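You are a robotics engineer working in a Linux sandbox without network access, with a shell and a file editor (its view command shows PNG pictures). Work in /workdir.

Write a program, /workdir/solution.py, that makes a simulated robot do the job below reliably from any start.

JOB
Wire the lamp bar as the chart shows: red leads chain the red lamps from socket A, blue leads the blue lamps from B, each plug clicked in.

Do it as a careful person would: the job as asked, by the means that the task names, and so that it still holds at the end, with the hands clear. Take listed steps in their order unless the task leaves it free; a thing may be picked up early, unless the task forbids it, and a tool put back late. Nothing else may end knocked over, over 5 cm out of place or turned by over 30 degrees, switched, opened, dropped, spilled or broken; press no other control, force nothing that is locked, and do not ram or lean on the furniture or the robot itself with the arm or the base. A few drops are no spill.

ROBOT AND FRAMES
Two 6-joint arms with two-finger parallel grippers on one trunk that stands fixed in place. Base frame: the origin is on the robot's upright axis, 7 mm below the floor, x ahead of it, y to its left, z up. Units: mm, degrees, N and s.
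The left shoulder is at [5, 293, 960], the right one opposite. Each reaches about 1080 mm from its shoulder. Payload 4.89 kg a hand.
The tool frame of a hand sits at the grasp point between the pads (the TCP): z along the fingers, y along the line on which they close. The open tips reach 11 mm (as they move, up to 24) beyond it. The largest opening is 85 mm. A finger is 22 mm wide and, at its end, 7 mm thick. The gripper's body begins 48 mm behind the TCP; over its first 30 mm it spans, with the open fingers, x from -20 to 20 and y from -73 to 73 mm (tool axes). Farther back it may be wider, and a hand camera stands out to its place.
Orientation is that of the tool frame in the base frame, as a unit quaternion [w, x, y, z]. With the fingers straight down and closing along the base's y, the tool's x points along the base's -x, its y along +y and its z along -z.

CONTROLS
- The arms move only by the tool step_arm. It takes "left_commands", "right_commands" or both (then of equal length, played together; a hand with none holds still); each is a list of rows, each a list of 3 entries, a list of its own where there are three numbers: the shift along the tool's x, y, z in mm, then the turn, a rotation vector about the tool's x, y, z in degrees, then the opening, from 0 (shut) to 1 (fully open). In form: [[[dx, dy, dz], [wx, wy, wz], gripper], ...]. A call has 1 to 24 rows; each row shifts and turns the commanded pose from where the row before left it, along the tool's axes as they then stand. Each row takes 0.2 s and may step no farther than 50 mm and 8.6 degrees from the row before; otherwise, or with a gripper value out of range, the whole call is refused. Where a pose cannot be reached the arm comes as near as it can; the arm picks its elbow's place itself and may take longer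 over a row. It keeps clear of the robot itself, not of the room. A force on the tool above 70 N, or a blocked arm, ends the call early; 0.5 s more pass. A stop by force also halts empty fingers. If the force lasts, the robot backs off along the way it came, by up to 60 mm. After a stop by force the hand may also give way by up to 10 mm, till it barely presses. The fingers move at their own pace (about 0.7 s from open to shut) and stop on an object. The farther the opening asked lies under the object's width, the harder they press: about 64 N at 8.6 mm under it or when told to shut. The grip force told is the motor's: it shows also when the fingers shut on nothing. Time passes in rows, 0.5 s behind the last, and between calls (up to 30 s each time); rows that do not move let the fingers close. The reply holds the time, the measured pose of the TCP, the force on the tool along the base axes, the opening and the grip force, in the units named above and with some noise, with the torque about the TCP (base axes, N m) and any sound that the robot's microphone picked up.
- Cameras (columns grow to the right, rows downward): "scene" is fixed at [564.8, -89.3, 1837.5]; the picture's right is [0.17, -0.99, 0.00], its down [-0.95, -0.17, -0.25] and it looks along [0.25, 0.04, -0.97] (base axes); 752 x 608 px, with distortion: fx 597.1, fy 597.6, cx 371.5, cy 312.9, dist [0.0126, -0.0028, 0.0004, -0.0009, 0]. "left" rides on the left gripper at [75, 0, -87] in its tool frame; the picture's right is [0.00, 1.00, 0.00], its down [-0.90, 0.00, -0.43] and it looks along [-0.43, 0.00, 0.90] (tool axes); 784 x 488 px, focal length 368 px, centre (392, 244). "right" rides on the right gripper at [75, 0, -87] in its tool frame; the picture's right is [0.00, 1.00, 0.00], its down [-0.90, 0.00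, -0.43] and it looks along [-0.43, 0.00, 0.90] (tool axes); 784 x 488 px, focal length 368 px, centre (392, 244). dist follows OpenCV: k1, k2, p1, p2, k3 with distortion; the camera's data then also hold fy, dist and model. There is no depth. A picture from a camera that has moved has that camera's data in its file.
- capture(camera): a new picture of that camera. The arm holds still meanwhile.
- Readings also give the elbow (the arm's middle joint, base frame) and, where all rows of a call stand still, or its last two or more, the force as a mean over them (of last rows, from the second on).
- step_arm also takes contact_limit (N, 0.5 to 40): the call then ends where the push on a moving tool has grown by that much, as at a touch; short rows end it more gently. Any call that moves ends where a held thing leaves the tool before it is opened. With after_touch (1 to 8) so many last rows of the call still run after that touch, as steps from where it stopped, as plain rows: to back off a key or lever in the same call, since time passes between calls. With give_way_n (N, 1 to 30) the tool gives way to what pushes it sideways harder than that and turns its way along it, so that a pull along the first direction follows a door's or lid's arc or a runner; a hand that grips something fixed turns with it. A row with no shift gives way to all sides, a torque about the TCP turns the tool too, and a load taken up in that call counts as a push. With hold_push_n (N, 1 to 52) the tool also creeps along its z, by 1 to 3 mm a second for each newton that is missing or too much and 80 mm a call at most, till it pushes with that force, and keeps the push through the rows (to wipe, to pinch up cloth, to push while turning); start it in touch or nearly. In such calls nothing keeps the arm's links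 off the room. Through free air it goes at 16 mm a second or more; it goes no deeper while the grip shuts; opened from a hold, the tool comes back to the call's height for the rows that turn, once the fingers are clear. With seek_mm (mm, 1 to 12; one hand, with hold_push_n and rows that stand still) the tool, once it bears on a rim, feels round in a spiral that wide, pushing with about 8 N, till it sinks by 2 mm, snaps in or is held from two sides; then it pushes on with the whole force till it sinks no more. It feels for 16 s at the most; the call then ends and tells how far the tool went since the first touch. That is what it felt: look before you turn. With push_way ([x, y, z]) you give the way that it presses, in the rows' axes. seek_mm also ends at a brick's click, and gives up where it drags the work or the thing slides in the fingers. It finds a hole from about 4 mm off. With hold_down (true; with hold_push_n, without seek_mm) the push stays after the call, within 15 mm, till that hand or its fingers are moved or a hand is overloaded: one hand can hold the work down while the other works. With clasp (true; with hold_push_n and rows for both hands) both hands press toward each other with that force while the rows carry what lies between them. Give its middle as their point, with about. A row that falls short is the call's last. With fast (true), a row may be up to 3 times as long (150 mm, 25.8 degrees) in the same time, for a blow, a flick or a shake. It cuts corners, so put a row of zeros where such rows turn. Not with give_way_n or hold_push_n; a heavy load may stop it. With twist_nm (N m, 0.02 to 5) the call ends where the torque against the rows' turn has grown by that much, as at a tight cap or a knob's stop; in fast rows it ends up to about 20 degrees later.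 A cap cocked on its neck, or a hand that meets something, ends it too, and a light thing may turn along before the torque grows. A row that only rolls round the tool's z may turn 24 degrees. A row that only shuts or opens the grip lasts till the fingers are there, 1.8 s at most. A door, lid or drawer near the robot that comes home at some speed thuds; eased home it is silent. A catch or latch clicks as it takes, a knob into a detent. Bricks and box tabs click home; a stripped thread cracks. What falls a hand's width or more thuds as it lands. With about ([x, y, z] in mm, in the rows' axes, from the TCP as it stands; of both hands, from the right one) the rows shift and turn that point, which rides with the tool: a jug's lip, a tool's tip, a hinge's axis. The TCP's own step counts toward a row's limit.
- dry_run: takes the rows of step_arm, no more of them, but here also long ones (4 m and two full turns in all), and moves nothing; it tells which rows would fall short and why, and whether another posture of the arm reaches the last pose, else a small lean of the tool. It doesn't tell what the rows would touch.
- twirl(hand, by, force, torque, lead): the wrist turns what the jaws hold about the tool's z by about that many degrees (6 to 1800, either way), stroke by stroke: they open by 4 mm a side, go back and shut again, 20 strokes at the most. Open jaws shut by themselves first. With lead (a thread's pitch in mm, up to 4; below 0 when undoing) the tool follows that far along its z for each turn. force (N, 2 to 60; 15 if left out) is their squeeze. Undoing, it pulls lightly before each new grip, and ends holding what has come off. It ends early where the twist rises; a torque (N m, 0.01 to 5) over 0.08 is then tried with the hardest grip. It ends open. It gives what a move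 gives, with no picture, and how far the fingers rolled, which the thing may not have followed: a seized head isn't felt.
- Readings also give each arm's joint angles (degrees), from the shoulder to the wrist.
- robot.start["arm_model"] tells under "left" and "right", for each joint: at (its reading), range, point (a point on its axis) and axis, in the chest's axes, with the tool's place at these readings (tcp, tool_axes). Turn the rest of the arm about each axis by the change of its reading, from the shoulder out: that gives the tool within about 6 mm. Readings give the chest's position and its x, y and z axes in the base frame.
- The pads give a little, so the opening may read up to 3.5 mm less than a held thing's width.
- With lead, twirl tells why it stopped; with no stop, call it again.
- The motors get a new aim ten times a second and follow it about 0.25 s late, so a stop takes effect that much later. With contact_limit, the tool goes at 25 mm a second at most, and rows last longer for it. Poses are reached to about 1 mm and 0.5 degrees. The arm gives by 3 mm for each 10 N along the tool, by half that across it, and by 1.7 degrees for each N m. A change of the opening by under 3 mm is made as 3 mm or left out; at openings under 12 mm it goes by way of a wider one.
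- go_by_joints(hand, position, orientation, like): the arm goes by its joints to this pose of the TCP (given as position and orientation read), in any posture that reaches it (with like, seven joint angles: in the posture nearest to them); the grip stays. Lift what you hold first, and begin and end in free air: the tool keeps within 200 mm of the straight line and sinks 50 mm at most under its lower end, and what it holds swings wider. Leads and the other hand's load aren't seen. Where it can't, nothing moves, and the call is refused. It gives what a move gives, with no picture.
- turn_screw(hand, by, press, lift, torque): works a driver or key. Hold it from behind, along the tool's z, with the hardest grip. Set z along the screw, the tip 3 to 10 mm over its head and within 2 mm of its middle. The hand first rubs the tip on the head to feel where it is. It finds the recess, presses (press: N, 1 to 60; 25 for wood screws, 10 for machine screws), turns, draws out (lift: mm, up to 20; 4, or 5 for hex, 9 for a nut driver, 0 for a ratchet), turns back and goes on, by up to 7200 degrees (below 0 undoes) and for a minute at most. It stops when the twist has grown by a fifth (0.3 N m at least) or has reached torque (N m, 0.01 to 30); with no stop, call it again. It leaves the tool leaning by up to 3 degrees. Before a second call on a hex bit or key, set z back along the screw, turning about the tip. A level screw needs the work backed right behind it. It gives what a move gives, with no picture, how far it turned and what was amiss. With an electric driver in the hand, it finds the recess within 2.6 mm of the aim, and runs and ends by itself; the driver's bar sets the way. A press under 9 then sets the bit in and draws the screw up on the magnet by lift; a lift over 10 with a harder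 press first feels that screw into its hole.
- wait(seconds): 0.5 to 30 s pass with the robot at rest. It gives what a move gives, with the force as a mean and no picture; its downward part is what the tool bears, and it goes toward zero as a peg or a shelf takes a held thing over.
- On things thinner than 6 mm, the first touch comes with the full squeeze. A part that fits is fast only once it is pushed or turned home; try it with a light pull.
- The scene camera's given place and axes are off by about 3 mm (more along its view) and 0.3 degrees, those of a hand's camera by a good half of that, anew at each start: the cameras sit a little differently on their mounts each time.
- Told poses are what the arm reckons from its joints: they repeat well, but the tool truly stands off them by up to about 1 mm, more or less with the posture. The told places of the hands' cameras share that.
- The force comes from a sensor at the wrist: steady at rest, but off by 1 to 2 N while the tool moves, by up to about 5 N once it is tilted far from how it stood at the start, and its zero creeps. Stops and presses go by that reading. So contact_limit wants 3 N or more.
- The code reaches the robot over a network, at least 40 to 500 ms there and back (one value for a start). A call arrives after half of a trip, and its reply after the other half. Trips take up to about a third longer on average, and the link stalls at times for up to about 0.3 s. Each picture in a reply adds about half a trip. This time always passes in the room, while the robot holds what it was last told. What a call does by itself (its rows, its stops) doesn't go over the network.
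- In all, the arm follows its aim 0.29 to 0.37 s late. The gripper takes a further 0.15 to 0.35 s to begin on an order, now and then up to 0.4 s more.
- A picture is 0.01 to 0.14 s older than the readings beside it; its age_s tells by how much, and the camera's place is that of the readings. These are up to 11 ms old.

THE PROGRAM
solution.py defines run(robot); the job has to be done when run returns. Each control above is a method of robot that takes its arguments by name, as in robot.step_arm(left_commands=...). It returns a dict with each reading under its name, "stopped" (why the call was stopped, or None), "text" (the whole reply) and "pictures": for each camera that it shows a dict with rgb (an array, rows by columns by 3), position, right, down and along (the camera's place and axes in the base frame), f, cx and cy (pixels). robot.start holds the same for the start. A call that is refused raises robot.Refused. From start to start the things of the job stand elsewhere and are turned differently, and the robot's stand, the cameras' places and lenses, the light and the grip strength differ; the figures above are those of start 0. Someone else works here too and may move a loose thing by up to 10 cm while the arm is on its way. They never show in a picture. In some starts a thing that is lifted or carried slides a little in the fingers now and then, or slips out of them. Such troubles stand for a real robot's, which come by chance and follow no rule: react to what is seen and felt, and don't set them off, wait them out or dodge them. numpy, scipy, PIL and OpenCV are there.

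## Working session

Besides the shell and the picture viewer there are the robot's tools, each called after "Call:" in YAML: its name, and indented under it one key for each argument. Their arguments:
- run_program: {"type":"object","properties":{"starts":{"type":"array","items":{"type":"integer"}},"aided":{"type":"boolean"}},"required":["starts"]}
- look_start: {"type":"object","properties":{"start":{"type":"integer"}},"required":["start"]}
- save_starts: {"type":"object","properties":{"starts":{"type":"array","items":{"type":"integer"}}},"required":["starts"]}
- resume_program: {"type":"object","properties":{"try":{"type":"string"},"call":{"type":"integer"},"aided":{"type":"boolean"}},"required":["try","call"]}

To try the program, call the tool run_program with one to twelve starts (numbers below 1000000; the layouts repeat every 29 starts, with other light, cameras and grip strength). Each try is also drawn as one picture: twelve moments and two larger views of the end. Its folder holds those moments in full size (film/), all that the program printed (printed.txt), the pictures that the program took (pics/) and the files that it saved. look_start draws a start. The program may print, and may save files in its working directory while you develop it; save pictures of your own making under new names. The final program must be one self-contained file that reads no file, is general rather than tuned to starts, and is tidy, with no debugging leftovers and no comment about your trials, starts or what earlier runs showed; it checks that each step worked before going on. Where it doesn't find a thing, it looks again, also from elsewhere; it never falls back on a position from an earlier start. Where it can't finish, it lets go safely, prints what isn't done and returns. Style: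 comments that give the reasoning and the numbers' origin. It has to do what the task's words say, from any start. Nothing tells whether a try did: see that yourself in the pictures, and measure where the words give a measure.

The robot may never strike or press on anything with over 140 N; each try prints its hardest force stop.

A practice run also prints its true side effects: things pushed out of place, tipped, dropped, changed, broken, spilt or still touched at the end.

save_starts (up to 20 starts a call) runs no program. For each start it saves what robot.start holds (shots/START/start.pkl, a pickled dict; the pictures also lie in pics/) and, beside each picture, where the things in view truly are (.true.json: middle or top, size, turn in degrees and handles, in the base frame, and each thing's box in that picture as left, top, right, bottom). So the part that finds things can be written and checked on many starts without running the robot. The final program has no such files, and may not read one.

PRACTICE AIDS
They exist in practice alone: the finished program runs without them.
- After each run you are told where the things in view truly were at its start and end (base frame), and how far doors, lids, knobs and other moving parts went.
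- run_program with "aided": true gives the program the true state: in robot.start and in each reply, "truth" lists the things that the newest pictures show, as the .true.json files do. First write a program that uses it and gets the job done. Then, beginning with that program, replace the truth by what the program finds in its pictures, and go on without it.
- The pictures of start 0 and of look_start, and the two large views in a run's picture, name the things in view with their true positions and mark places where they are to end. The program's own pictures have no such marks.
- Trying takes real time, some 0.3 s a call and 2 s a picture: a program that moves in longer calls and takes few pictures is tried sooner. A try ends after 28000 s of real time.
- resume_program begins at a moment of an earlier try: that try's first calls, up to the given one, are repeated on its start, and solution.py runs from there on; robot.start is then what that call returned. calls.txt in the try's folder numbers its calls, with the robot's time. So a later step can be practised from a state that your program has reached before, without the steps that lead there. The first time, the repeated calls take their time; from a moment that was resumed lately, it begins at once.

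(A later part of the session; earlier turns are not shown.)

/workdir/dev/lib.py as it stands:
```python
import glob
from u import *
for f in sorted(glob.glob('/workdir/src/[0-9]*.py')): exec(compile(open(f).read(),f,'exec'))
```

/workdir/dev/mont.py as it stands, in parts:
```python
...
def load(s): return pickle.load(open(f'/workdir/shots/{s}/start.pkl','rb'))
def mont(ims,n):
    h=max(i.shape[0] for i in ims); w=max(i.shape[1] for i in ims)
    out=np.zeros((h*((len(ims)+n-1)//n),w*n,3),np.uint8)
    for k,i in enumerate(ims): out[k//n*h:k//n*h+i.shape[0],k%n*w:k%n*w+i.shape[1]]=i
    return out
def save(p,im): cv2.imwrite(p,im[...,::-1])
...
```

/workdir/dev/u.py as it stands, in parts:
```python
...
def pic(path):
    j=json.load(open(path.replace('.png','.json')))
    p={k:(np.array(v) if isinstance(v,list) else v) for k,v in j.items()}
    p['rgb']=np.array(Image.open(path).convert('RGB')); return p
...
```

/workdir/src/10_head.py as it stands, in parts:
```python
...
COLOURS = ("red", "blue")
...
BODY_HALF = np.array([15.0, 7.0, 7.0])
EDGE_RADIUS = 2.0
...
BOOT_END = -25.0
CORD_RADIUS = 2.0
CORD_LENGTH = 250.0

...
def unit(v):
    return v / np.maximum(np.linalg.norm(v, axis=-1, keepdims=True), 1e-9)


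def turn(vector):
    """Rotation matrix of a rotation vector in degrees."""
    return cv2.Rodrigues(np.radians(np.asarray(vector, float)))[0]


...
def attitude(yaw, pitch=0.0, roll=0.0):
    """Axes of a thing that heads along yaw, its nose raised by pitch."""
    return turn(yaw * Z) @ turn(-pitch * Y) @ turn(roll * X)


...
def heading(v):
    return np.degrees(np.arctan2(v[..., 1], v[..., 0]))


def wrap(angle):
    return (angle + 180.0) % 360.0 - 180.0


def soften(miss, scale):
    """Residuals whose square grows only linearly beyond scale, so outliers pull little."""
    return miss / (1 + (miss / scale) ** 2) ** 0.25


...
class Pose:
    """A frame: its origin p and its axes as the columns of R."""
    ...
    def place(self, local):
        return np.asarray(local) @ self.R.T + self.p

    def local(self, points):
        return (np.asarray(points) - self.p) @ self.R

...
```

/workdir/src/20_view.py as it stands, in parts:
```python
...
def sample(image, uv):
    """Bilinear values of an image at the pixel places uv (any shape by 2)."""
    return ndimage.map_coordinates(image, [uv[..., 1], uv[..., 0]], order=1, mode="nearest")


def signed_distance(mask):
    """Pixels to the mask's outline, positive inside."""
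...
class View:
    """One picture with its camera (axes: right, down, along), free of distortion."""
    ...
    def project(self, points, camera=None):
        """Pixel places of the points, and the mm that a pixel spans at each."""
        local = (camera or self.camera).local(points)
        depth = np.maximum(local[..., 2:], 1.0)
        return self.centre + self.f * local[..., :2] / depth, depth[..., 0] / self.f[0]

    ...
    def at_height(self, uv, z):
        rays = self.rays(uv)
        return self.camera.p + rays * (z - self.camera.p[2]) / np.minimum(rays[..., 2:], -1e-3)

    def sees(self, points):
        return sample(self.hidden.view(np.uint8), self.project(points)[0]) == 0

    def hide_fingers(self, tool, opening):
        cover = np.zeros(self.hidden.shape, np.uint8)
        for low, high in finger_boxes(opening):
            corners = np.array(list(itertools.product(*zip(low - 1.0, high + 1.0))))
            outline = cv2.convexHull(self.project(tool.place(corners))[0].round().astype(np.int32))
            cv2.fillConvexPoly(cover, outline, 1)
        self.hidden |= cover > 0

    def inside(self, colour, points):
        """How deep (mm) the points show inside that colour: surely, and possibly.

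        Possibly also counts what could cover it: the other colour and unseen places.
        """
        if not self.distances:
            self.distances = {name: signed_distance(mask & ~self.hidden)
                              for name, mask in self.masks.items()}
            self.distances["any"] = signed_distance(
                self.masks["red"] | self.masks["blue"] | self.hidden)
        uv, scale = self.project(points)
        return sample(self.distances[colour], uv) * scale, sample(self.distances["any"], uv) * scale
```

Call:
run_program:
  starts: [0,1,4,6,7,21,26,28]

```text
start 0: the program ran to its end; ended at 19 s after 24 calls; force stops 0; side effects: none; picture: runs/006_start0/film.png
truly, at the start (base frame, mm): red plug lead middle [680.0, 164.0, 751.0]; red barrel plug middle [770.0, 127.0, 754.0], turned -129.0 degrees; red barrel plug middle [729.0, 102.0, 754.0], turned -111.0 degrees; red plug lead middle [727.0, -59.0, 752.0]; red barrel plug middle [809.0, -17.0, 754.0], turned -82.0 degrees; red barrel plug middle [816.0, -75.0, 754.0], turned -76.0 degrees; red plug lead middle [742.0, -308.0, 750.0]; red barrel plug middle [794.0, -237.0, 754.0], turned -69.0 degrees; red barrel plug middle [829.0, -284.0, 754.0], turned -37.0 degrees; blue plug lead middle [723.0, 127.0, 750.0]; blue barrel plug middle [808.0, 170.0, 754.0], turned -88.0 degrees; blue barrel plug middle [809.0, 89.0, 754.0], turned -100.0 degrees; blue plug lead middle [727.0, -119.0, 750.0]; blue barrel plug middle [816.0, -131.0, 754.0], turned -115.0 degrees; blue barrel plug middle [802.0, -159.0, 754.0], turned -99.0 degrees; blue plug lead middle [664.0, -474.0, 750.0]
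truly, at the end (base frame, mm): red plug lead middle [680.0, 164.0, 751.0]; red barrel plug middle [770.0, 127.0, 754.0], turned -129.0 degrees; red barrel plug middle [729.0, 102.0, 754.0], turned -111.0 degrees; red plug lead middle [727.0, -59.0, 752.0]; red barrel plug middle [809.0, -17.0, 754.0], turned -82.0 degrees; red barrel plug middle [816.0, -75.0, 754.0], turned -76.0 degrees; red plug lead middle [742.0, -308.0, 750.0]; red barrel plug middle [794.0, -237.0, 754.0], turned -69.0 degrees; red barrel plug middle [829.0, -284.0, 754.0], turned -37.0 degrees; blue plug lead middle [723.0, 127.0, 750.0]; blue barrel plug middle [808.0, 170.0, 754.0], turned -88.0 degrees; blue barrel plug middle [809.0, 89.0, 754.0], turned -100.0 degrees; blue plug lead middle [727.0, -119.0, 750.0]; blue barrel plug middle [816.0, -131.0, 754.0], turned -115.0 degrees; blue barrel plug middle [802.0, -159.0, 754.0], turned -99.0 degrees; blue plug lead middle [664.0, -474.0, 750.0]
[901.3 215.8 746.3] [([1.0, 0.0, 4.0], [0.04, -0.18, 0.2]), ([1.2, 0.1, 1.9], [-0.07, -0.24, 0.23])]

start 1: the program ran to its end; ended at 21 s after 24 calls; force stops 0; side effects: none; picture: runs/006_start1/film.png
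truly, at the start (base frame, mm): red plug lead middle [663.0, 327.0, 746.0]; red barrel plug middle [726.0, 401.0, 750.0], turned -59.0 degrees; red barrel plug middle [757.0, 327.0, 750.0], turned -64.0 degrees; red plug lead middle [684.0, 137.0, 746.0]; red barrel plug middle [778.0, 183.0, 750.0], turned -85.0 degrees; red barrel plug middle [756.0, 89.0, 750.0], turned -71.0 degrees; red plug lead middle [722.0, -72.0, 748.0]; red barrel plug middle [806.0, -32.0, 750.0], turned -83.0 degrees; red barrel plug middle [811.0, -87.0, 750.0], turned -78.0 degrees; blue plug lead middle [724.0, 249.0, 746.0]; blue barrel plug middle [786.0, 305.0, 750.0], turned -72.0 degrees; blue barrel plug middle [810.0, 280.0, 750.0], turned -51.0 degrees; blue plug lead middle [722.0, -36.0, 746.0]; blue barrel plug middle [800.0, 15.0, 750.0], turned -77.0 degrees; blue barrel plug middle [814.0, -49.0, 750.0], turned -77.0 degrees; blue plug lead middle [743.0, -220.0, 746.0]
truly, at the end (base frame, mm): red plug lead middle [663.0, 327.0, 746.0]; red barrel plug middle [726.0, 401.0, 750.0], turned -59.0 degrees; red barrel plug middle [757.0, 327.0, 750.0], turned -64.0 degrees; red plug lead middle [684.0, 137.0, 746.0]; red barrel plug middle [778.0, 183.0, 750.0], turned -85.0 degrees; red barrel plug middle [756.0, 89.0, 750.0], turned -71.0 degrees; red plug lead middle [722.0, -72.0, 748.0]; red barrel plug middle [806.0, -32.0, 750.0], turned -83.0 degrees; red barrel plug middle [811.0, -87.0, 750.0], turned -78.0 degrees; blue plug lead middle [724.0, 249.0, 746.0]; blue barrel plug middle [786.0, 305.0, 750.0], turned -72.0 degrees; blue barrel plug middle [810.0, 280.0, 750.0], turned -51.0 degrees; blue plug lead middle [722.0, -36.0, 746.0]; blue barrel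 plug middle [800.0, 15.0, 750.0], turned -77.0 degrees; blue barrel plug middle [814.0, -49.0, 750.0], turned -77.0 degrees; blue plug lead middle [743.0, -220.0, 746.0]
[849.  410.9 743. ] [([-2.2, 2.0, 4.0], [0.03, 0.06, -0.06]), ([0.8, 1.2, 3.8], [0.01, -0.08, 0.05])]

start 4: the program ran to its end; ended at 21 s after 24 calls; force stops 0; side effects: none; picture: runs/006_start4/film.png
truly, at the start (base frame, mm): red plug lead middle [717.0, 252.0, 736.0]; red barrel plug middle [804.0, 212.0, 740.0], turned -131.0 degrees; red barrel plug middle [772.0, 201.0, 740.0], turned -114.0 degrees; red plug lead middle [751.0, 7.0, 740.0]; red barrel plug middle [788.0, -38.0, 740.0], turned -141.0 degrees; red barrel plug middle [845.0, -21.0, 741.0], turned -122.0 degrees; red plug lead middle [759.0, -233.0, 736.0]; red barrel plug middle [852.0, -252.0, 740.0], turned -113.0 degrees; red barrel plug middle [824.0, -288.0, 740.0], turned -109.0 degrees; blue plug lead middle [729.0, 86.0, 736.0]; blue barrel plug middle [823.0, 102.0, 740.0], turned -96.0 degrees; blue barrel plug middle [806.0, 66.0, 740.0], turned -76.0 degrees; blue plug lead middle [752.0, -208.0, 738.0]; blue barrel plug middle [787.0, -133.0, 740.0], turned -53.0 degrees; blue barrel plug middle [856.0, -185.0, 740.0], turned -72.0 degrees; blue plug lead middle [712.0, -415.0, 736.0]
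truly, at the end (base frame, mm): red plug lead middle [717.0, 252.0, 736.0]; red barrel plug middle [804.0, 212.0, 740.0], turned -131.0 degrees; red barrel plug middle [772.0, 201.0, 740.0], turned -114.0 degrees; red plug lead middle [751.0, 7.0, 740.0]; red barrel plug middle [788.0, -38.0, 740.0], turned -141.0 degrees; red barrel plug middle [845.0, -21.0, 741.0], turned -122.0 degrees; red plug lead middle [759.0, -233.0, 736.0]; red barrel plug middle [852.0, -252.0, 740.0], turned -113.0 degrees; red barrel plug middle [824.0, -288.0, 740.0], turned -109.0 degrees; blue plug lead middle [729.0, 86.0, 736.0]; blue barrel plug middle [823.0, 102.0, 740.0], turned -96.0 degrees; blue barrel plug middle [806.0, 66.0, 740.0], turned -76.0 degrees; blue plug lead middle [752.0, -208.0, 738.0]; blue barrel plug middle [787.0, -133.0, 740.0], turned -53.0 degrees; blue barrel plug middle [856.0, -185.0, 740.0], turned -72.0 degrees; blue plug lead middle [712.0, -415.0, 736.0]
[901.6 213.5 732.8] [([-1.3, 0.9, -0.7], [0.02, 0.16, 0.12]), ([5.2, 0.5, -0.5], [-0.04, -0.1, 0.07])]

start 6: the program ran to its end; ended at 29 s after 24 calls; force stops 0; side effects: none; picture: runs/006_start6/film.png
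truly, at the start (base frame, mm): red plug lead middle [651.0, 355.0, 735.0]; red barrel plug middle [731.0, 372.0, 739.0], turned -100.0 degrees; red barrel plug middle [742.0, 328.0, 739.0], turned -99.0 degrees; red plug lead middle [721.0, 3.0, 736.0]; red barrel plug middle [746.0, 96.0, 739.0], turned -38.0 degrees; red barrel plug middle [819.0, 29.0, 739.0], turned -59.0 degrees; red plug lead middle [664.0, -135.0, 736.0]; red barrel plug middle [761.0, -141.0, 739.0], turned -105.0 degrees; red barrel plug middle [712.0, -218.0, 739.0], turned -133.0 degrees; blue plug lead middle [661.0, 181.0, 736.0]; blue barrel plug middle [725.0, 240.0, 739.0], turned -71.0 degrees; blue barrel plug middle [760.0, 175.0, 739.0], turned -86.0 degrees; blue plug lead middle [713.0, -74.0, 736.0]; blue barrel plug middle [793.0, -68.0, 739.0], turned -105.0 degrees; blue barrel plug middle [805.0, -90.0, 739.0], turned -87.0 degrees; blue plug lead middle [666.0, -281.0, 736.0]
truly, at the end (base frame, mm): red plug lead middle [651.0, 355.0, 735.0]; red barrel plug middle [731.0, 372.0, 739.0], turned -100.0 degrees; red barrel plug middle [742.0, 328.0, 739.0], turned -99.0 degrees; red plug lead middle [721.0, 3.0, 736.0]; red barrel plug middle [746.0, 96.0, 739.0], turned -38.0 degrees; red barrel plug middle [819.0, 29.0, 739.0], turned -59.0 degrees; red plug lead middle [664.0, -135.0, 736.0]; red barrel plug middle [761.0, -141.0, 739.0], turned -105.0 degrees; red barrel plug middle [712.0, -218.0, 739.0], turned -133.0 degrees; blue plug lead middle [661.0, 181.0, 736.0]; blue barrel plug middle [725.0, 240.0, 739.0], turned -71.0 degrees; blue barrel plug middle [760.0, 175.0, 739.0], turned -86.0 degrees; blue plug lead middle [713.0, -74.0, 736.0]; blue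 barrel plug middle [793.0, -68.0, 739.0], turned -105.0 degrees; blue barrel plug middle [805.0, -90.0, 739.0], turned -87.0 degrees; blue plug lead middle [666.0, -281.0, 736.0]
[878.6 317.4 732.7] [([-0.7, -1.1, -1.5], [0.12, 0.14, -0.14]), ([-0.6, -1.4, 2.3], [-0.04, 0.01, -0.1])]

start 7: the program ran to its end; ended at 18 s after 24 calls; force stops 0; side effects: none; picture: runs/006_start7/film.png
truly, at the start (base frame, mm): red plug lead middle [681.0, 375.0, 737.0]; red barrel plug middle [763.0, 376.0, 741.0], turned -110.0 degrees; red barrel plug middle [764.0, 330.0, 741.0], turned -117.0 degrees; red plug lead middle [739.0, 62.0, 738.0]; red barrel plug middle [823.0, 113.0, 741.0], turned -73.0 degrees; red barrel plug middle [824.0, 43.0, 741.0], turned -76.0 degrees; red plug lead middle [685.0, -163.0, 738.0]; red barrel plug middle [759.0, -96.0, 741.0], turned -79.0 degrees; red barrel plug middle [780.0, -214.0, 741.0], turned -99.0 degrees; blue plug lead middle [639.0, 279.0, 738.0]; blue barrel plug middle [736.0, 277.0, 741.0], turned -119.0 degrees; blue barrel plug middle [683.0, 185.0, 741.0], turned -137.0 degrees; blue plug lead middle [736.0, -55.0, 738.0]; blue barrel plug middle [817.0, -22.0, 741.0], turned -82.0 degrees; blue barrel plug middle [827.0, -87.0, 741.0], turned -82.0 degrees; blue plug lead middle [718.0, -159.0, 738.0]
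truly, at the end (base frame, mm): red plug lead middle [681.0, 375.0, 737.0]; red barrel plug middle [763.0, 376.0, 741.0], turned -110.0 degrees; red barrel plug middle [764.0, 330.0, 741.0], turned -117.0 degrees; red plug lead middle [739.0, 62.0, 738.0]; red barrel plug middle [823.0, 113.0, 741.0], turned -73.0 degrees; red barrel plug middle [824.0, 43.0, 741.0], turned -76.0 degrees; red plug lead middle [685.0, -163.0, 738.0]; red barrel plug middle [759.0, -96.0, 741.0], turned -79.0 degrees; red barrel plug middle [780.0, -214.0, 741.0], turned -99.0 degrees; blue plug lead middle [639.0, 279.0, 738.0]; blue barrel plug middle [736.0, 277.0, 741.0], turned -119.0 degrees; blue barrel plug middle [683.0, 185.0, 741.0], turned -137.0 degrees; blue plug lead middle [736.0, -55.0, 738.0]; blue barrel plug middle [817.0, -22.0, 741.0], turned -82.0 degrees; blue barrel plug middle [827.0, -87.0, 741.0], turned -82.0 degrees; blue plug lead middle [718.0, -159.0, 738.0]
[842.5 352.  734.3] [([-2.5, 0.4, 0.4], [-0.08, 0.07, -0.02]), ([-0.5, 0.6, 1.8], [-0.02, -0.05, 0.05])]

start 21: the program ran to its end; ended at 19 s after 24 calls; force stops 0; side effects: none; picture: runs/006_start21/film.png
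truly, at the start (base frame, mm): red plug lead middle [670.0, 310.0, 750.0]; red barrel plug middle [774.0, 316.0, 754.0], turned -107.0 degrees; red barrel plug middle [727.0, 241.0, 754.0], turned -114.0 degrees; red plug lead middle [646.0, 12.0, 752.0]; red barrel plug middle [698.0, 81.0, 754.0], turned -63.0 degrees; red barrel plug middle [745.0, 31.0, 755.0], turned -64.0 degrees; red plug lead middle [637.0, -162.0, 753.0]; red barrel plug middle [695.0, -196.0, 754.0], turned -130.0 degrees; red barrel plug middle [730.0, -178.0, 755.0], turned -112.0 degrees; blue plug lead middle [689.0, 164.0, 751.0]; blue barrel plug middle [744.0, 190.0, 754.0], turned -112.0 degrees; blue barrel plug middle [786.0, 159.0, 755.0], turned -115.0 degrees; blue plug lead middle [681.0, -40.0, 751.0]; blue barrel plug middle [774.0, -7.0, 754.0], turned -74.0 degrees; blue barrel plug middle [732.0, -125.0, 754.0], turned -126.0 degrees; blue plug lead middle [805.0, -363.0, 750.0]
truly, at the end (base frame, mm): red plug lead middle [670.0, 310.0, 750.0]; red barrel plug middle [774.0, 316.0, 754.0], turned -107.0 degrees; red barrel plug middle [727.0, 241.0, 754.0], turned -114.0 degrees; red plug lead middle [646.0, 12.0, 752.0]; red barrel plug middle [698.0, 81.0, 754.0], turned -63.0 degrees; red barrel plug middle [745.0, 31.0, 755.0], turned -64.0 degrees; red plug lead middle [637.0, -162.0, 753.0]; red barrel plug middle [695.0, -196.0, 754.0], turned -130.0 degrees; red barrel plug middle [730.0, -178.0, 755.0], turned -112.0 degrees; blue plug lead middle [689.0, 164.0, 751.0]; blue barrel plug middle [744.0, 190.0, 754.0], turned -112.0 degrees; blue barrel plug middle [786.0, 159.0, 755.0], turned -115.0 degrees; blue plug lead middle [681.0, -40.0, 751.0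]; blue barrel plug middle [774.0, -7.0, 754.0], turned -74.0 degrees; blue barrel plug middle [732.0, -125.0, 754.0], turned -126.0 degrees; blue plug lead middle [805.0, -363.0, 750.0]
[848.  304.6 747.1] [([-1.1, 3.1, -0.9], [-0.02, 0.16, -0.04]), ([1.6, -1.4, 1.8], [-0.2, -0.18, -0.17])]

start 26: the program ran to its end; ended at 26 s after 24 calls; force stops 0; side effects: none; picture: runs/006_start26/film.png
truly, at the start (base frame, mm): red plug lead middle [636.0, 181.0, 745.0]; red barrel plug middle [717.0, 214.0, 750.0], turned -90.0 degrees; red barrel plug middle [721.0, 187.0, 750.0], turned -62.0 degrees; red plug lead middle [721.0, -15.0, 751.0]; red barrel plug middle [819.0, -9.0, 751.0], turned -89.0 degrees; red barrel plug middle [762.0, 21.0, 750.0], turned -27.0 degrees; red plug lead middle [755.0, -186.0, 748.0]; red barrel plug middle [849.0, -202.0, 750.0], turned -118.0 degrees; red barrel plug middle [807.0, -262.0, 750.0], turned -123.0 degrees; blue plug lead middle [765.0, 128.0, 746.0]; blue barrel plug middle [847.0, 166.0, 750.0], turned -108.0 degrees; blue barrel plug middle [851.0, 105.0, 750.0], turned -79.0 degrees; blue plug lead middle [755.0, -108.0, 746.0]; blue barrel plug middle [850.0, -72.0, 750.0], turned -86.0 degrees; blue barrel plug middle [831.0, -157.0, 750.0], turned -92.0 degrees; blue plug lead middle [686.0, -379.0, 746.0]
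truly, at the end (base frame, mm): red plug lead middle [636.0, 181.0, 745.0]; red barrel plug middle [717.0, 214.0, 750.0], turned -90.0 degrees; red barrel plug middle [721.0, 187.0, 750.0], turned -62.0 degrees; red plug lead middle [721.0, -15.0, 751.0]; red barrel plug middle [819.0, -9.0, 751.0], turned -89.0 degrees; red barrel plug middle [762.0, 21.0, 750.0], turned -27.0 degrees; red plug lead middle [755.0, -186.0, 748.0]; red barrel plug middle [849.0, -202.0, 750.0], turned -118.0 degrees; red barrel plug middle [807.0, -262.0, 750.0], turned -123.0 degrees; blue plug lead middle [765.0, 128.0, 746.0]; blue barrel plug middle [847.0, 166.0, 750.0], turned -108.0 degrees; blue barrel plug middle [851.0, 105.0, 750.0], turned -79.0 degrees; blue plug lead middle [755.0, -108.0, 746.0]; blue barrel plug middle [850.0, -72.0, 750.0], turned -86.0 degrees; blue barrel plug middle [831.0, -157.0, 750.0], turned -92.0 degrees; blue plug lead middle [686.0, -379.0, 746.0]
[891.9 232.5 742.6] [([-2.2, -0.0, 1.2], [-0.0, -0.01, -0.08]), ([1.2, -2.2, 2.5], [0.04, -0.05, -0.12])]

start 28: the program ran to its end; ended at 24 s after 24 calls; force stops 0; side effects: none; picture: runs/006_start28/film.png
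truly, at the start (base frame, mm): red plug lead middle [560.0, 290.0, 734.0]; red barrel plug middle [655.0, 301.0, 746.0], turned -75.0 degrees; red barrel plug middle [626.0, 240.0, 746.0], turned -105.0 degrees; red plug lead middle [713.0, 35.0, 742.0]; red barrel plug middle [751.0, 112.0, 746.0], turned -58.0 degrees; red barrel plug middle [798.0, 77.0, 746.0], turned -32.0 degrees; red plug lead middle [565.0, -179.0, 742.0]; red barrel plug middle [662.0, -151.0, 746.0], turned -86.0 degrees; red barrel plug middle [638.0, -199.0, 746.0], turned -90.0 degrees; blue plug lead middle [686.0, 209.0, 748.0]; blue barrel plug middle [778.0, 184.0, 748.0], turned -99.0 degrees; blue barrel plug middle [755.0, 208.0, 746.0], turned -76.0 degrees; blue plug lead middle [695.0, -58.0, 743.0]; blue barrel plug middle [769.0, -109.0, 746.0], turned -143.0 degrees; blue barrel plug middle [743.0, -127.0, 746.0], turned -119.0 degrees; blue plug lead middle [624.0, -292.0, 742.0]
truly, at the end (base frame, mm): red plug lead middle [560.0, 290.0, 734.0]; red barrel plug middle [655.0, 301.0, 746.0], turned -75.0 degrees; red barrel plug middle [626.0, 240.0, 746.0], turned -105.0 degrees; red plug lead middle [713.0, 35.0, 742.0]; red barrel plug middle [751.0, 112.0, 746.0], turned -58.0 degrees; red barrel plug middle [798.0, 77.0, 746.0], turned -32.0 degrees; red plug lead middle [565.0, -179.0, 742.0]; red barrel plug middle [662.0, -151.0, 746.0], turned -86.0 degrees; red barrel plug middle [638.0, -199.0, 746.0], turned -90.0 degrees; blue plug lead middle [686.0, 209.0, 748.0]; blue barrel plug middle [778.0, 184.0, 748.0], turned -99.0 degrees; blue barrel plug middle [755.0, 208.0, 746.0], turned -76.0 degrees; blue plug lead middle [695.0, -58.0, 743.0];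 blue barrel plug middle [769.0, -109.0, 746.0], turned -143.0 degrees; blue barrel plug middle [743.0, -127.0, 746.0], turned -119.0 degrees; blue plug lead middle [624.0, -292.0, 742.0]
[853.4 287.8 739. ] [([-1.5, 0.6, 2.5], [-0.1, 0.32, -0.18]), ([1.2, -0.6, -1.1], [-0.02, -0.04, -0.07])]
```

```bash
cd /workdir; cat > src/50_leads.py <<'E'
# ------------------------------------------------------------------ finding the leads

@dataclass(eq=False)
class Plug:
    """A plug as seen: its pose (x toward the pin) and its cord, from the boot on."""
    colour: str
    pose: Pose
    flaw: float = 0.0
    cord: np.ndarray = None
    mate: "Plug" = field(default=None, repr=False)
    socket: str = None


def body_edges():
    """Points on the axes of the body's twelve rounded edges, and the two faces at each."""
    core = BODY_HALF - EDGE_RADIUS
    points, faces = [], []
    for along, a, b, spots in ((X, Y, Z, (-0.9, -0.3, 0.3, 0.9)), (Y, Z, X, (-0.8, 0, 0.8)),
                               (Z, X, Y, (-0.8, 0.8))):
        for i, j, t in itertools.product((-1, 1), (-1, 1), spots):
            points.append((i * a + j * b + t * along) * core)
            faces.append([i * a, j * b])
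    return np.array(points), np.array(faces)


EDGE_POINTS, EDGE_FACES = body_edges()


def outline_misses(view, colour, guess):
    """A function that tells by how many mm a plug near the guess misses its outline."""
    sight = unit(guess.local(view.camera.p) - EDGE_POINTS)
    facing = np.einsum("nij,nj->ni", EDGE_FACES, sight)
    on_outline = facing[:, 0] * facing[:, 1] < 0
    # Sight lines that pass through the boot or the pin show no colour.
    free = np.ones(len(sight), bool)
    for along, radius in ((-16, 4.5), (-20, 3.7), (-24, 3), (17, 2.8), (22, 2.8)):
        to_part = along * X - EDGE_POINTS
        free &= ((np.linalg.norm(np.cross(to_part, sight), axis=1) > radius + EDGE_RADIUS)
                 | (np.sum(to_part * sight, axis=1) < 0))
    # The cord's colour begins at the boot's end, a good lever for the heading. A ball
    # of the cord's radius just fits it that far back, which depends on the slant.
    slant = np.arccos(-unit(guess.local(view.camera.p) - BOOT_END * X)[0])
    start = BOOT_END - CORD_RADIUS * np.tan(min(slant, 2.2) / 2)
    points = np.vstack([EDGE_POINTS[free], (start + 1.5) * X, (start - 2) * X])
    depth = np.append(np.full(free.sum(), EDGE_RADIUS), [CORD_RADIUS - 1.5, CORD_RADIUS])
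    on_outline = np.append(on_outline[free], [True, False])

    def misses(pose):
        surely, possibly = view.inside(colour, pose.place(points))
        # Too deep inside may only mean that a like-coloured thing lies behind.
        return (soften(np.minimum(possibly - depth, 0), 1.0)
                + 0.9 * np.tanh(np.maximum(surely - depth, 0) / 0.9) * on_outline)

    return misses


def fit_plug(views, colour, guess, slack):
    """Refine a plug's pose; also returns the mean miss in mm.

    slack is how far it may be from the guess: three shifts and three turns, in its axes.
    """
    def moved(values):
        return guess @ Pose(values[:3], turn(values[3:]))

    def misses(values):
        pose = moved(values)
        return np.concatenate([outline(pose) for outline in outlines] + [values / slack])

    # Gauss-Newton with slopes over half a mm or two degrees, well above the pixel grain.
    probes = np.diag([0.5, 0.5, 0.5, 2.0, 2.0, 2.0])
    values = np.zeros(6)
    for _ in range(8):
        outlines = [outline_misses(view, colour, moved(values)) for view in views]
        now = misses(values)
        slopes = np.column_stack([(misses(values + d / 2) - misses(values - d / 2)) / d.sum()
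                                  for d in probes])
        step = np.linalg.lstsq(slopes, -now, rcond=None)[0]
        step = min((step * share for share in (0, 0.5, 1, 2)),
                   key=lambda trial: np.sum(misses(values + trial) ** 2))
        values += step
        if np.all(abs(step) < 0.2 * np.diag(probes)):
            break
    return moved(values), np.mean(abs(misses(values)[:-6]))


def colour_gap(views, colour, points, radius):
    """How badly balls of that radius and colour disagree with the views (0: not at all)."""
    total, weight = 0.0, 0.0
    for view in views:
        surely, possibly = view.inside(colour, points)
        total = (total + np.clip(radius - possibly, 0, 4) ** 2
                 + 0.15 * np.clip(radius - surely, 0, 4) * view.sees(points))
        weight = weight + np.clip(surely + 1, 0, 1)
    # A place counts as coloured only where at least two views show it so.
    return total / np.maximum(weight, 2) + 1.5 * np.maximum(2 - weight, 0)


def thick_spots(views, colour):
    """Places in space where that colour is too thick to be a cord."""
    heights = np.arange(-150.0, 75.0, 2.0)[:, None, None]
    spots = []
    for view in views:
        depth = view.distance(colour)
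        peaks = (depth > 2.5) & (depth == cv2.dilate(depth, np.ones((7, 7))))
        uv = np.argwhere(peaks)[:, ::-1]
        uv = uv[view.inside(colour, view.at_height(uv, 7.0))[0] > 4.2]
        lines = view.at_height(uv, heights)
        gaps = colour_gap(views, colour, lines, 6.5) + 0.002 * abs(lines[..., 2] - 7)
        best = gaps.argmin(axis=0), np.arange(len(uv))
        spots += [(gap, p) for gap, p in zip(gaps[best], lines[best]) if gap < 4 and p[0] < 0]
    kept = []
    for _, p in sorted(spots, key=lambda spot: spot[0]):
        if all(np.linalg.norm(p - other) > 10 for other in kept):
            kept.append(p)
    return kept


def tail_flaw(views, colour, centres, axes):
    """How unlike a plug's rear end it looks there: a dark boot, then a cord."""
    boots = centres - 21 * axes
    shades = [np.where(view.sees(boots), sample(view.bright, view.project(boots)[0])
                       / view.plastic_brightness(colour), 1.0) for view in views]
    # The body hides the boot from some sides, so the two darkest views decide.
    shade = np.sort(shades, axis=0)[:2].mean(axis=0)
    cord = colour_gap(views, colour, centres - 30 * axes, 1.0)
    return 8 * np.clip(shade - 0.45, 0, 0.5) + 0.3 * np.minimum(cord, 10)


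def lying_flat(pose):
    return Pose(np.append(pose.p[:2], BODY_HALF[2]), attitude(heading(pose.R[:, 0])))


def find_plugs(views, colour):
    """The plugs of one colour, best first, and the thick spots that are no plug."""
    angles = list(itertools.product(range(0, 360, 12), (0, -25, 25, -50, 50, -75)))
    attitudes = np.array([attitude(*pair) for pair in angles])
    axes = attitudes[:, :, 0]
    spots = thick_spots(views, colour)
    candidates = []
    for spot in spots:
        if any(plug.flaw < 1 and np.all(abs(plug.pose.local(spot)) < BODY_HALF) for plug in candidates):
            continue
        seeing = sorted((view for view in views if view.sees(spot[None])[0]),
                        key=lambda view: np.linalg.norm(view.camera.p - spot))[:5]
        if len(seeing) < 2:
            continue
        centres = spot + np.arange(-9, 10, 3.0)[:, None, None] * axes
        flaws = (tail_flaw(seeing, colour, centres, axes) + 0.5 * abs(axes[:, 2])
                 + sum(0.3 * colour_gap(seeing, colour, centres + s * axes, 6.0) for s in (-8, 9)))
        shift, way = np.unravel_index(flaws.argmin(), flaws.shape)
        if flaws[shift, way] < 6:
            guess = Pose(centres[shift, way], attitudes[way])
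            pose, miss = fit_plug(seeing, colour, guess, np.array([8, 8, 8, 20, 15, 25]))
            flaw = 2 * miss + tail_flaw(seeing, colour, pose.p[None], pose.R[:, 0])[0]
            candidates.append(Plug(colour, pose, flaw))
    plugs = []
    spine = np.linspace(-9, 9, 7)[:, None] * X
    for plug in sorted(candidates, key=lambda plug: plug.flaw):
        apart = all(nearest(plug.pose.place(spine), other.pose.place(spine)) > 9 for other in plugs)
        if plug.flaw < 3.5 and apart:
            plugs.append(plug)
    strays = [p for p in spots if all(np.linalg.norm(p - plug.pose.p) > 25 for plug in plugs)]
    return plugs[:8], strays


def nearest(points, others):
    return np.linalg.norm(points[:, None] - others, axis=-1).min()


def trace_cord(views, plug, others):
    """Follow a cord from its boot by a beam search through space.

    Returns {plug reached: (cost, path)} and the best path as far as it is well seen.
    """
    step, beam = 6.0, 160
    # Bends per step, sideways and up: 28 degrees in 6 mm is a radius of 12 mm.
    bends = np.radians(list(itertools.product((0, -6, 6, -15, 15, -28, 28), (0, -10, 10)))
                       + [(0, -24), (0, 24)])
    paths = plug.pose.place(BOOT_END * X)[None, None]
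    ways, costs = -plug.pose.R[None, :, 0], np.zeros(1)
    reached, seen = {}, paths[0]
    for count in range(1, int(1.2 * CORD_LENGTH / step)):
        side = unit(np.cross(Z, ways) + 1e-6 * Y)
        ways = unit(ways[:, None] + np.tan(bends[:, :1]) * side[:, None]
                    + np.tan(bends[:, 1:]) * np.cross(ways, side)[:, None])
        ends = paths[:, None, -1] + step * ways
        gaps = np.minimum(colour_gap(views, plug.colour, ends, CORD_RADIUS), 10)
        totals = (costs[:, None] + gaps + 4 * np.sum(bends ** 2, axis=1)).ravel()
        ends, ways = ends.reshape(-1, 3), ways.reshape(-1, 3)
        # One path for each small cell of place and heading, so that at a crossing both
        # branches stay in the beam and the cord's length decides between them.
        order = np.argsort(totals)
        cells = np.round(np.hstack([ends / [2.0, 2.0, 3.0], ways * 5]))[order] @ 61.0 ** np.arange(6)
        keep = order[np.sort(np.unique(cells, return_index=True)[1])][:beam]
        paths = np.concatenate([paths[keep // len(bends)], ends[keep, None]], axis=1)
        if totals[keep[0]] < min(costs[0] + 2.5, 5 + 1.5 * count) and count * step < CORD_LENGTH:
            seen = paths[0]
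        ways, costs = ways[keep], totals[keep]
        for other in others:
            boot = other.pose.place(BOOT_END * X)
            rest = np.linalg.norm(boot - paths[:, -1], axis=1)
            aside = np.linalg.norm(other.pose.local(paths[:, -1])[:, 1:] * [1, 0.5], axis=1)
            total = (costs + 0.3 * aside ** 2 + 10 * (1 - ways @ other.pose.R[:, 0])
                     + ((count * step + rest - CORD_LENGTH) / 7) ** 2 + 1e3 * (rest > 11))
            if total.min() < reached.get(other, [150])[0]:
                reached[other] = total.min(), np.vstack([paths[total.argmin()], boot])
    return reached, seen


def best_pairing(plugs, links):
    """The cheapest (cost, pairs) over the links; a plug left single costs more than any link."""
    if len(plugs) < 2:
        return 80.0 * len(plugs), []
    first, rest = plugs[0], plugs[1:]
    cost, pairs = best_pairing(rest, links)
    options = [(cost + 80.0, pairs)]
    for other in rest:
        if (first, other) in links:
            cost, pairs = best_pairing([plug for plug in rest if plug is not other], links)
            options.append((cost + links[first, other][0], pairs + [(first, other)]))
    return min(options, key=lambda option: option[0])


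def find_leads(views, colour):
    """The plugs of one colour with their cords and mates, and other things of that colour."""
    plugs, strays = find_plugs(views, colour)
    links = {}
    for plug in plugs:
        reached, plug.cord = trace_cord(views, plug, [other for other in plugs if other is not plug])
        for other, (cost, path) in reached.items():
            if cost < links.get((plug, other), [np.inf])[0]:
                links[plug, other], links[other, plug] = (cost, path), (cost, path[::-1])
    for a, b in best_pairing(plugs, links)[1]:
        a.mate, a.cord, b.mate, b.cord = b, links[a, b][1], a, links[b, a][1]
        a.link = b.link = links[a, b][0]  #DBG
    for a in plugs: a.alt = min([c[0] for (p, q), c in links.items() if p is a and q is not a.mate] + [999])  #DBG
    return [plug for plug in plugs if plug.mate or len(plug.cord) > 8], strays


E
python3 - <<'E'
p='/workdir/src/20_view.py'; s=open(p).read()
a=s.index('    def inside')
s=s[:a]+'''    def distance(self, colour):
        """Signed pixel distances to one colour; for None, to all that could cover a lead."""
        if colour not in self.distances:
            mask = (self.masks[colour] & ~self.hidden if colour
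                    else self.masks["red"] | self.masks["blue"] | self.hidden)
            self.distances[colour] = signed_distance(mask)
        return self.distances[colour]

    def inside(self, colour, points):
        """How deep (mm) the points show inside that colour: surely, and possibly covered."""
        uv, scale = self.project(points)
        return sample(self.distance(colour), uv) * scale, sample(self.distance(None), uv) * scale

    def plastic_brightness(self, colour):
        shades = self.bright[self.masks[colour]]
        return np.median(shades) if len(shades) else 150.0


'''
s=s.replace('''    return ndimage.map_coordinates(image, [uv[..., 1], uv[..., 0]], order=1, mode="nearest")''','''    values = ndimage.map_coordinates(image, uv.reshape(-1, 2).T[::-1], order=1, mode="nearest")
    return values.reshape(uv.shape[:-1])''')
open(p,'w').write(s)
E
cat >> dev/lib.py <<'E'
def draw(v,plugs,strays=(),k=1):
    im=cv2.resize(v.rgb,None,fx=k,fy=k)
    P=lambda X_:((v.project(X_)[0]+.5)*k-.5).round().astype(np.int32)
    for p in plugs:
        c=np.array(list(itertools.product((-1,1),repeat=3)))*BODY_HALF
        cv2.polylines(im,[cv2.convexHull(P(p.pose.place(c)))],True,(255,255,0) if p.mate else (255,0,255))
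        cv2.polylines(im,[P(p.pose.place([[0,0,0],[25,0,0]]))],False,(255,255,255))
        if p.cord is not None: cv2.polylines(im,[P(p.cord)],False,(255,255,255))
    for s in strays: cv2.circle(im,P(s),4,(0,255,255))
    return im[::-1,::-1]
def desc(p):
    L=np.linalg.norm(np.diff(p.cord,axis=0),axis=1).sum()
    return f"{p.colour:4} {p.pose.p.round(1)} yaw {heading(p.pose.R[:,0]):.0f} pit {np.degrees(np.arcsin(p.pose.R[2,0])):.0f} roll {np.degrees(np.arcsin(p.pose.R[2,1])):.0f} flaw {p.flaw:.2f} L {L:.0f} link {getattr(p,'link',-1):.0f} alt {p.alt:.0f} z {p.cord[:,2].min():.0f}..{p.cord[:,2].max():.0f} {p.socket}"
E
cat > dev/a.py <<'E'
from lib import *
import time
ims=[]
for s in (0,1,4,6,7,21,26,28):
    r=f'/workdir/runs/006_start{s}'
    D=pickle.load(open(r+'/data.pkl','rb')); bar=Pose(*D['bar'])
    F=sorted(glob.glob(r+'/pics/*.png'))[-8:]; V=[]
    for f,(h,cp,cR,tp,tR) in zip(F,D['views']):
        v=View(pic(f)); v.camera=Pose(cp,cR); v.hide_fingers(Pose(tp,tR),85); V.append(v)
    t=time.time(); P=[];S=[]
    for c in COLOURS:
        a,b=find_leads(V,c);P+=a;S+=b
    T=[t for t in json.load(open(f'/workdir/shots/{s}/pics/000_scene.true.json'))['things'] if 'barrel' in t['name']]
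    E=[]
    for q in T:
        c=bar.local(q['centre']);p=min(P,key=lambda p:np.linalg.norm(p.pose.p-c)); E.append([*(-p.pose.local(c)),wrap(heading(bar.R@p.pose.R[:,0])-q['yaw']-90),np.degrees(np.arcsin(p.pose.R[2,0])),np.degrees(np.arcsin(p.pose.R[2,1]))])
    print(s,len(P),sum(p.mate is not None for p in P),len(S),round(time.time()-t,1),np.mean(E,0),np.abs(E).max(0),'flaw',max(p.flaw for p in P).round(1),'link',round(max(getattr(p,'link',0) for p in P)),round(min(p.alt for p in P)),sorted({round(np.linalg.norm(np.diff(p.cord,axis=0),axis=1).sum()) for p in P}))
    if s in(4,21,28): ims+=[draw(V[4],P,S)[:400],draw(V[5],P,S)[:400]]
save('/workdir/v/m.png',mont(ims,2))
E
cd dev; python3 a.py
```

```text
0 5 4 0 1.9 [  3.16 -47.72 -17.51   6.18  -2.28 -10.53] [ 64.82 175.52  59.51  46.06   2.91  24.79] flaw 1.1 link 129 999 [96, 263, 267]
1 4 2 0 1.3 [ 2.65 -3.08 -9.41  4.67 -2.28 -3.12] [ 13.36 142.84  36.37  19.67   2.52  16.98] flaw 0.8 link 50 999 [72, 114, 264]
4 8 8 0 2.4 [  9.07 -19.7   -2.06   5.25  -1.58   2.09] [ 61.91 106.36   5.47  34.5    3.3    8.08] flaw 0.8 link 84 999 [262, 265, 266, 267]
6 4 4 0 1.6 [-43.58 -28.29  -4.48  27.77  -0.18   0.77] [214.92 174.77  12.84  63.87   2.75   8.05] flaw 0.9 link 102 999 [263, 267]
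7 4 4 0 1.3 [ 26.28 -64.51 -16.79  19.91  -1.77  -6.17] [114.29 262.88  58.46  62.84   2.74  17.61] flaw 0.8 link 58 999 [263, 266]
21 5 4 0 1.6 [16.85 -7.41  0.56 -1.75 -1.6   4.33] [ 87.06 135.96  18.6   14.04   3.51  18.47] flaw 0.9 link 59 999 [246, 263, 265]
26 6 4 0 1.8 [ 22.14 -22.84  -6.73   3.17  -2.35  -2.45] [111.38 131.9   21.4   29.06   7.71  16.94] flaw 0.9 link 119 999 [156, 246, 263, 267]
28 4 2 0 1.3 [ 36.33  15.22  -2.26 -17.5   -3.54   0.68] [156.58 156.15  28.84  56.01   8.01  11.61] flaw 0.7 link 51 999 [246, 265]
```

View /workdir/v/m.png

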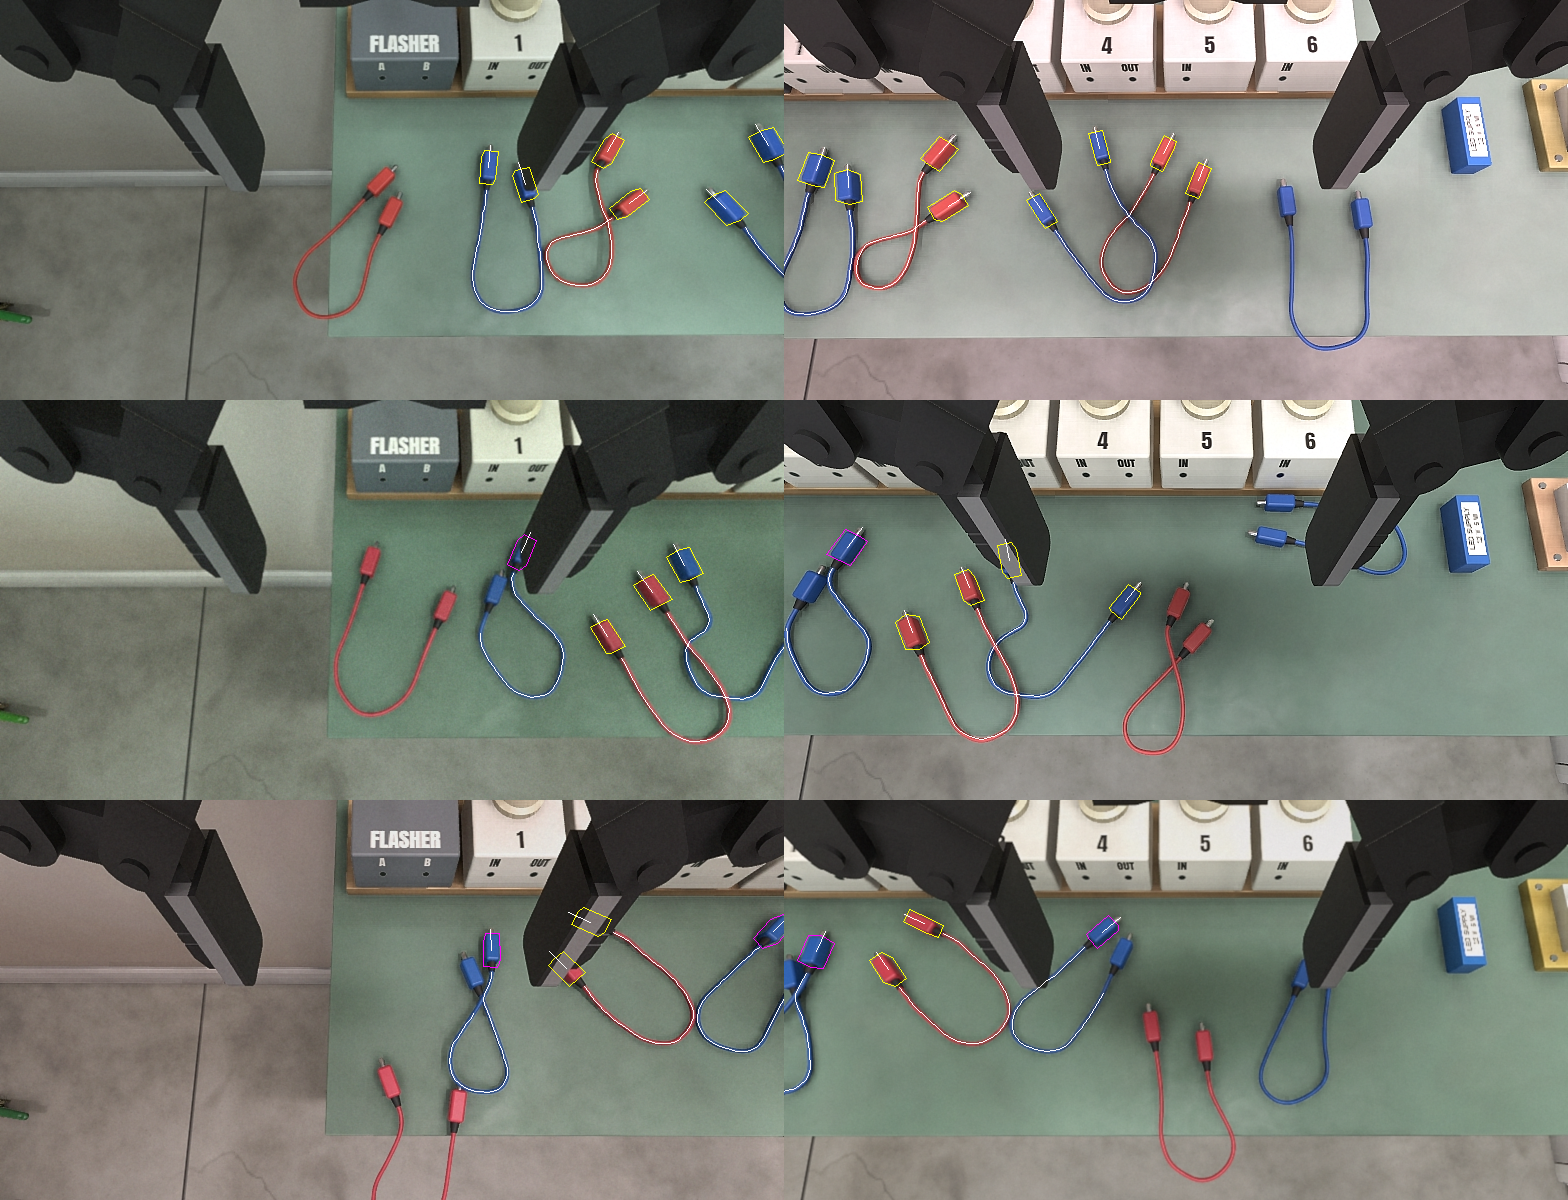

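```bash
cd /workdir; python3 - <<'E'
p='/workdir/src/20_view.py'; s=open(p).read()
s=s.replace('''        return sample(self.distance(colour), uv) * scale, sample(self.distance(None), uv) * scale
''','''        beyond = 50.0 * np.any((uv < 0) | (uv >= self.hidden.shape[::-1]), axis=-1)
        return (sample(self.distance(colour), uv) * scale - beyond,
                sample(self.distance(None), uv) * scale + beyond)
''')
open(p,'w').write(s)
E
sed -i 's/^CORD_LENGTH = 250.0/CORD_LENGTH = 264.0/' src/10_head.py; cd dev; python3 a.py
```

```text
0 12 10 0 5.4 [-6.4  -4.44 -0.75 -7.31 -2.17 -7.36] [54.94 56.06  4.63 40.7   4.07 24.75] flaw 2.2 link 117 999 [156, 192, 262, 263, 264, 265, 267]
1 14 12 0 5.4 [-0.4  -0.07 -0.24 -0.11 -2.32 -2.83] [ 1.02  0.53  1.01  1.33  5.28 15.79] flaw 2.5 link 86 999 [84, 132, 263, 264, 266]
4 14 12 0 5.5 [-0.33  0.25 -1.24  0.28 -2.15  4.98] [ 0.64  0.84  2.23  1.89  4.56 13.7 ] flaw 2.4 link 68 999 [114, 210, 262, 263, 264, 266, 267]
6 12 10 0 5.2 [-7.12  5.09 -1.    3.17 -2.53  4.48] [72.96 88.95  9.16 49.87  5.81 10.54] flaw 2.0 link 87 999 [60, 186, 262, 263, 266, 267]
7 14 12 1 5.3 [-0.76  0.28 -0.05  0.22 -2.51  1.95] [ 1.38  0.89  0.72  1.44  5.89 17.61] flaw 1.8 link 48 999 [54, 60, 262, 263, 266, 267]
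21 14 14 0 5.4 [-0.5   0.08 -0.83  0.38 -2.71  3.6 ] [ 1.21  1.07  1.58  1.71  5.3  18.47] flaw 2.1 link 52 999 [261, 263, 264, 266, 267]
26 14 10 0 5.2 [-0.33  0.12 -0.58  0.35 -1.93  0.34] [ 0.82  1.06  1.26  1.63  7.71 16.94] flaw 2.4 link 106 999 [168, 186, 198, 246, 262, 263, 267]
28 13 10 2 4.8 [-0.52  0.05 -0.46  0.24 -2.11 -0.74] [ 0.98  0.89  1.12  1.05  8.06 11.61] flaw 1.8 link 60 999 [174, 258, 264, 266, 267]
```

```bash
cd /workdir; cat >> dev/lib.py <<'E'
def loadv(s):
    r=f'/workdir/runs/006_start{s}'
    D=pickle.load(open(r+'/data.pkl','rb')); bar=Pose(*D['bar'])
    F=sorted(glob.glob(r+'/pics/*.png'))[-8:]; V=[]
    for f,(h,cp,cR,tp,tR) in zip(F,D['views']):
        v=View(pic(f)); v.camera=Pose(cp,cR); v.hide_fingers(Pose(tp,tR),85); V.append(v)
    return V,bar
def zoom(v,c,P=(),r=32,k=6):
    u,w=v.project(c)[0].round().astype(int); u=np.clip(u,r,783-r); w=np.clip(w,r,487-r)
    im=draw(v,P,k=k)[::-1,::-1].copy()
    for col in COLOURS:
        m=(cv2.resize(v.distance(col),None,fx=k,fy=k)>0).astype(np.uint8); im[m!=cv2.erode(m,np.ones((2,2)))]=(0,255,0)
    return im[(w-r)*k:(w+r)*k,(u-r)*k:(u+r)*k][::-1,::-1]
E
cat > dev/b.py <<'E'
from lib import *
ims=[]
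for s,c in ((0,[770,127,754]),(6,[746,96,739])):
    V,bar=loadv(s);P=[]
    for col in COLOURS: P+=find_leads(V,col)[0]
    for p in P: print(desc(p))
    ims+=[zoom(v,bar.local(c),P) for v in V[::2]]
save('/workdir/v/m.png',mont(ims,4))
E
cd dev; python3 b.py
```

```text
red  [ -23.  -504.7    6.6] yaw 58 pit 1 roll -14 flaw 0.65 L 263 link 56 alt 999 z 1..7 None
red  [-161.1 -129.     7.7] yaw -16 pit -2 roll -3 flaw 0.69 L 264 link 45 alt 999 z 2..9 None
red  [ -57.7 -296.8    7.3] yaw 19 pit -2 roll -24 flaw 0.76 L 262 link 43 alt 999 z 1..8 None
red  [ -63.3 -461.2    6.5] yaw 26 pit -2 roll -8 flaw 0.77 L 263 link 56 alt 999 z 1..7 None
red  [ -69.6 -240.4    6.6] yaw 13 pit -2 roll -22 flaw 0.79 L 262 link 43 alt 999 z 1..8 None
red  [-122.1  -99.6    7.2] yaw -33 pit -4 roll 2 flaw 0.80 L 264 link 45 alt 999 z 2..9 None
blue [-102.9 -659.9    5.9] yaw 65 pit -0 roll -16 flaw 0.86 L 265 link 71 alt 999 z 1..9 None
blue [ -62.7 -381.8    6.7] yaw -2 pit -2 roll 15 flaw 0.89 L 267 link 117 alt 999 z -1..8 None
blue [-128.1 -627.4    6.1] yaw 42 pit -6 roll -17 flaw 0.97 L 265 link 71 alt 999 z 1..9 None
blue [ -51.8 -353.     7.7] yaw -21 pit -1 roll -25 flaw 1.11 L 267 link 117 alt 999 z -1..8 None
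blue [ -70.8 -764.5    9.7] yaw -147 pit -40 roll 32 flaw 1.79 L 192 link -1 alt 999 z -12..54 None
blue [ -37.8 -764.1   10.1] yaw -0 pit -2 roll -25 flaw 2.19 L 156 link -1 alt 999 z -12..45 None
red  [-135.7 -545.     6.7] yaw -39 pit -4 roll 7 flaw 0.64 L 262 link 33 alt 999 z 1..9 None
red  [ -91.3 -464.8    6.6] yaw -11 pit -2 roll 7 flaw 0.65 L 262 link 33 alt 999 z 1..9 None
red  [-151.1   46.1    6.2] yaw -5 pit -4 roll 11 flaw 0.67 L 263 link 37 alt 999 z -2..9 None
red  [-138.5    3.     6.2] yaw -3 pit -6 roll 6 flaw 0.69 L 263 link 37 alt 999 z -2..9 None
red  [ -43.5 -292.1    6.6] yaw 34 pit -1 roll 4 flaw 0.82 L 263 link 40 alt 999 z 1..7 None
red  [-120.2 -229.4    5.9] yaw 57 pit 2 roll -5 flaw 0.90 L 263 link 40 alt 999 z 1..7 None
blue [-116.1 -685.     7.4] yaw -49 pit -4 roll -3 flaw 0.75 L 266 link 53 alt 999 z 1..9 None
blue [ -50.8 -410.9    6.1] yaw 6 pit -2 roll 8 flaw 0.78 L 267 link 87 alt 999 z -2..8 None
blue [ -64.5 -390.5    6.4] yaw -11 pit -3 roll 8 flaw 0.80 L 267 link 87 alt 999 z -2..8 None
blue [ -91.6 -614.6    7.3] yaw -24 pit -5 roll 7 flaw 0.81 L 266 link 53 alt 999 z 1..9 None
blue [ -72.1 -764.8    9.1] yaw -151 pit -37 roll 31 flaw 1.86 L 186 link -1 alt 999 z -11..49 None
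blue [ -34.3 -764.2    9.7] yaw -5 pit -6 roll -26 flaw 1.99 L 60 link -1 alt 999 z 12..50 None
```

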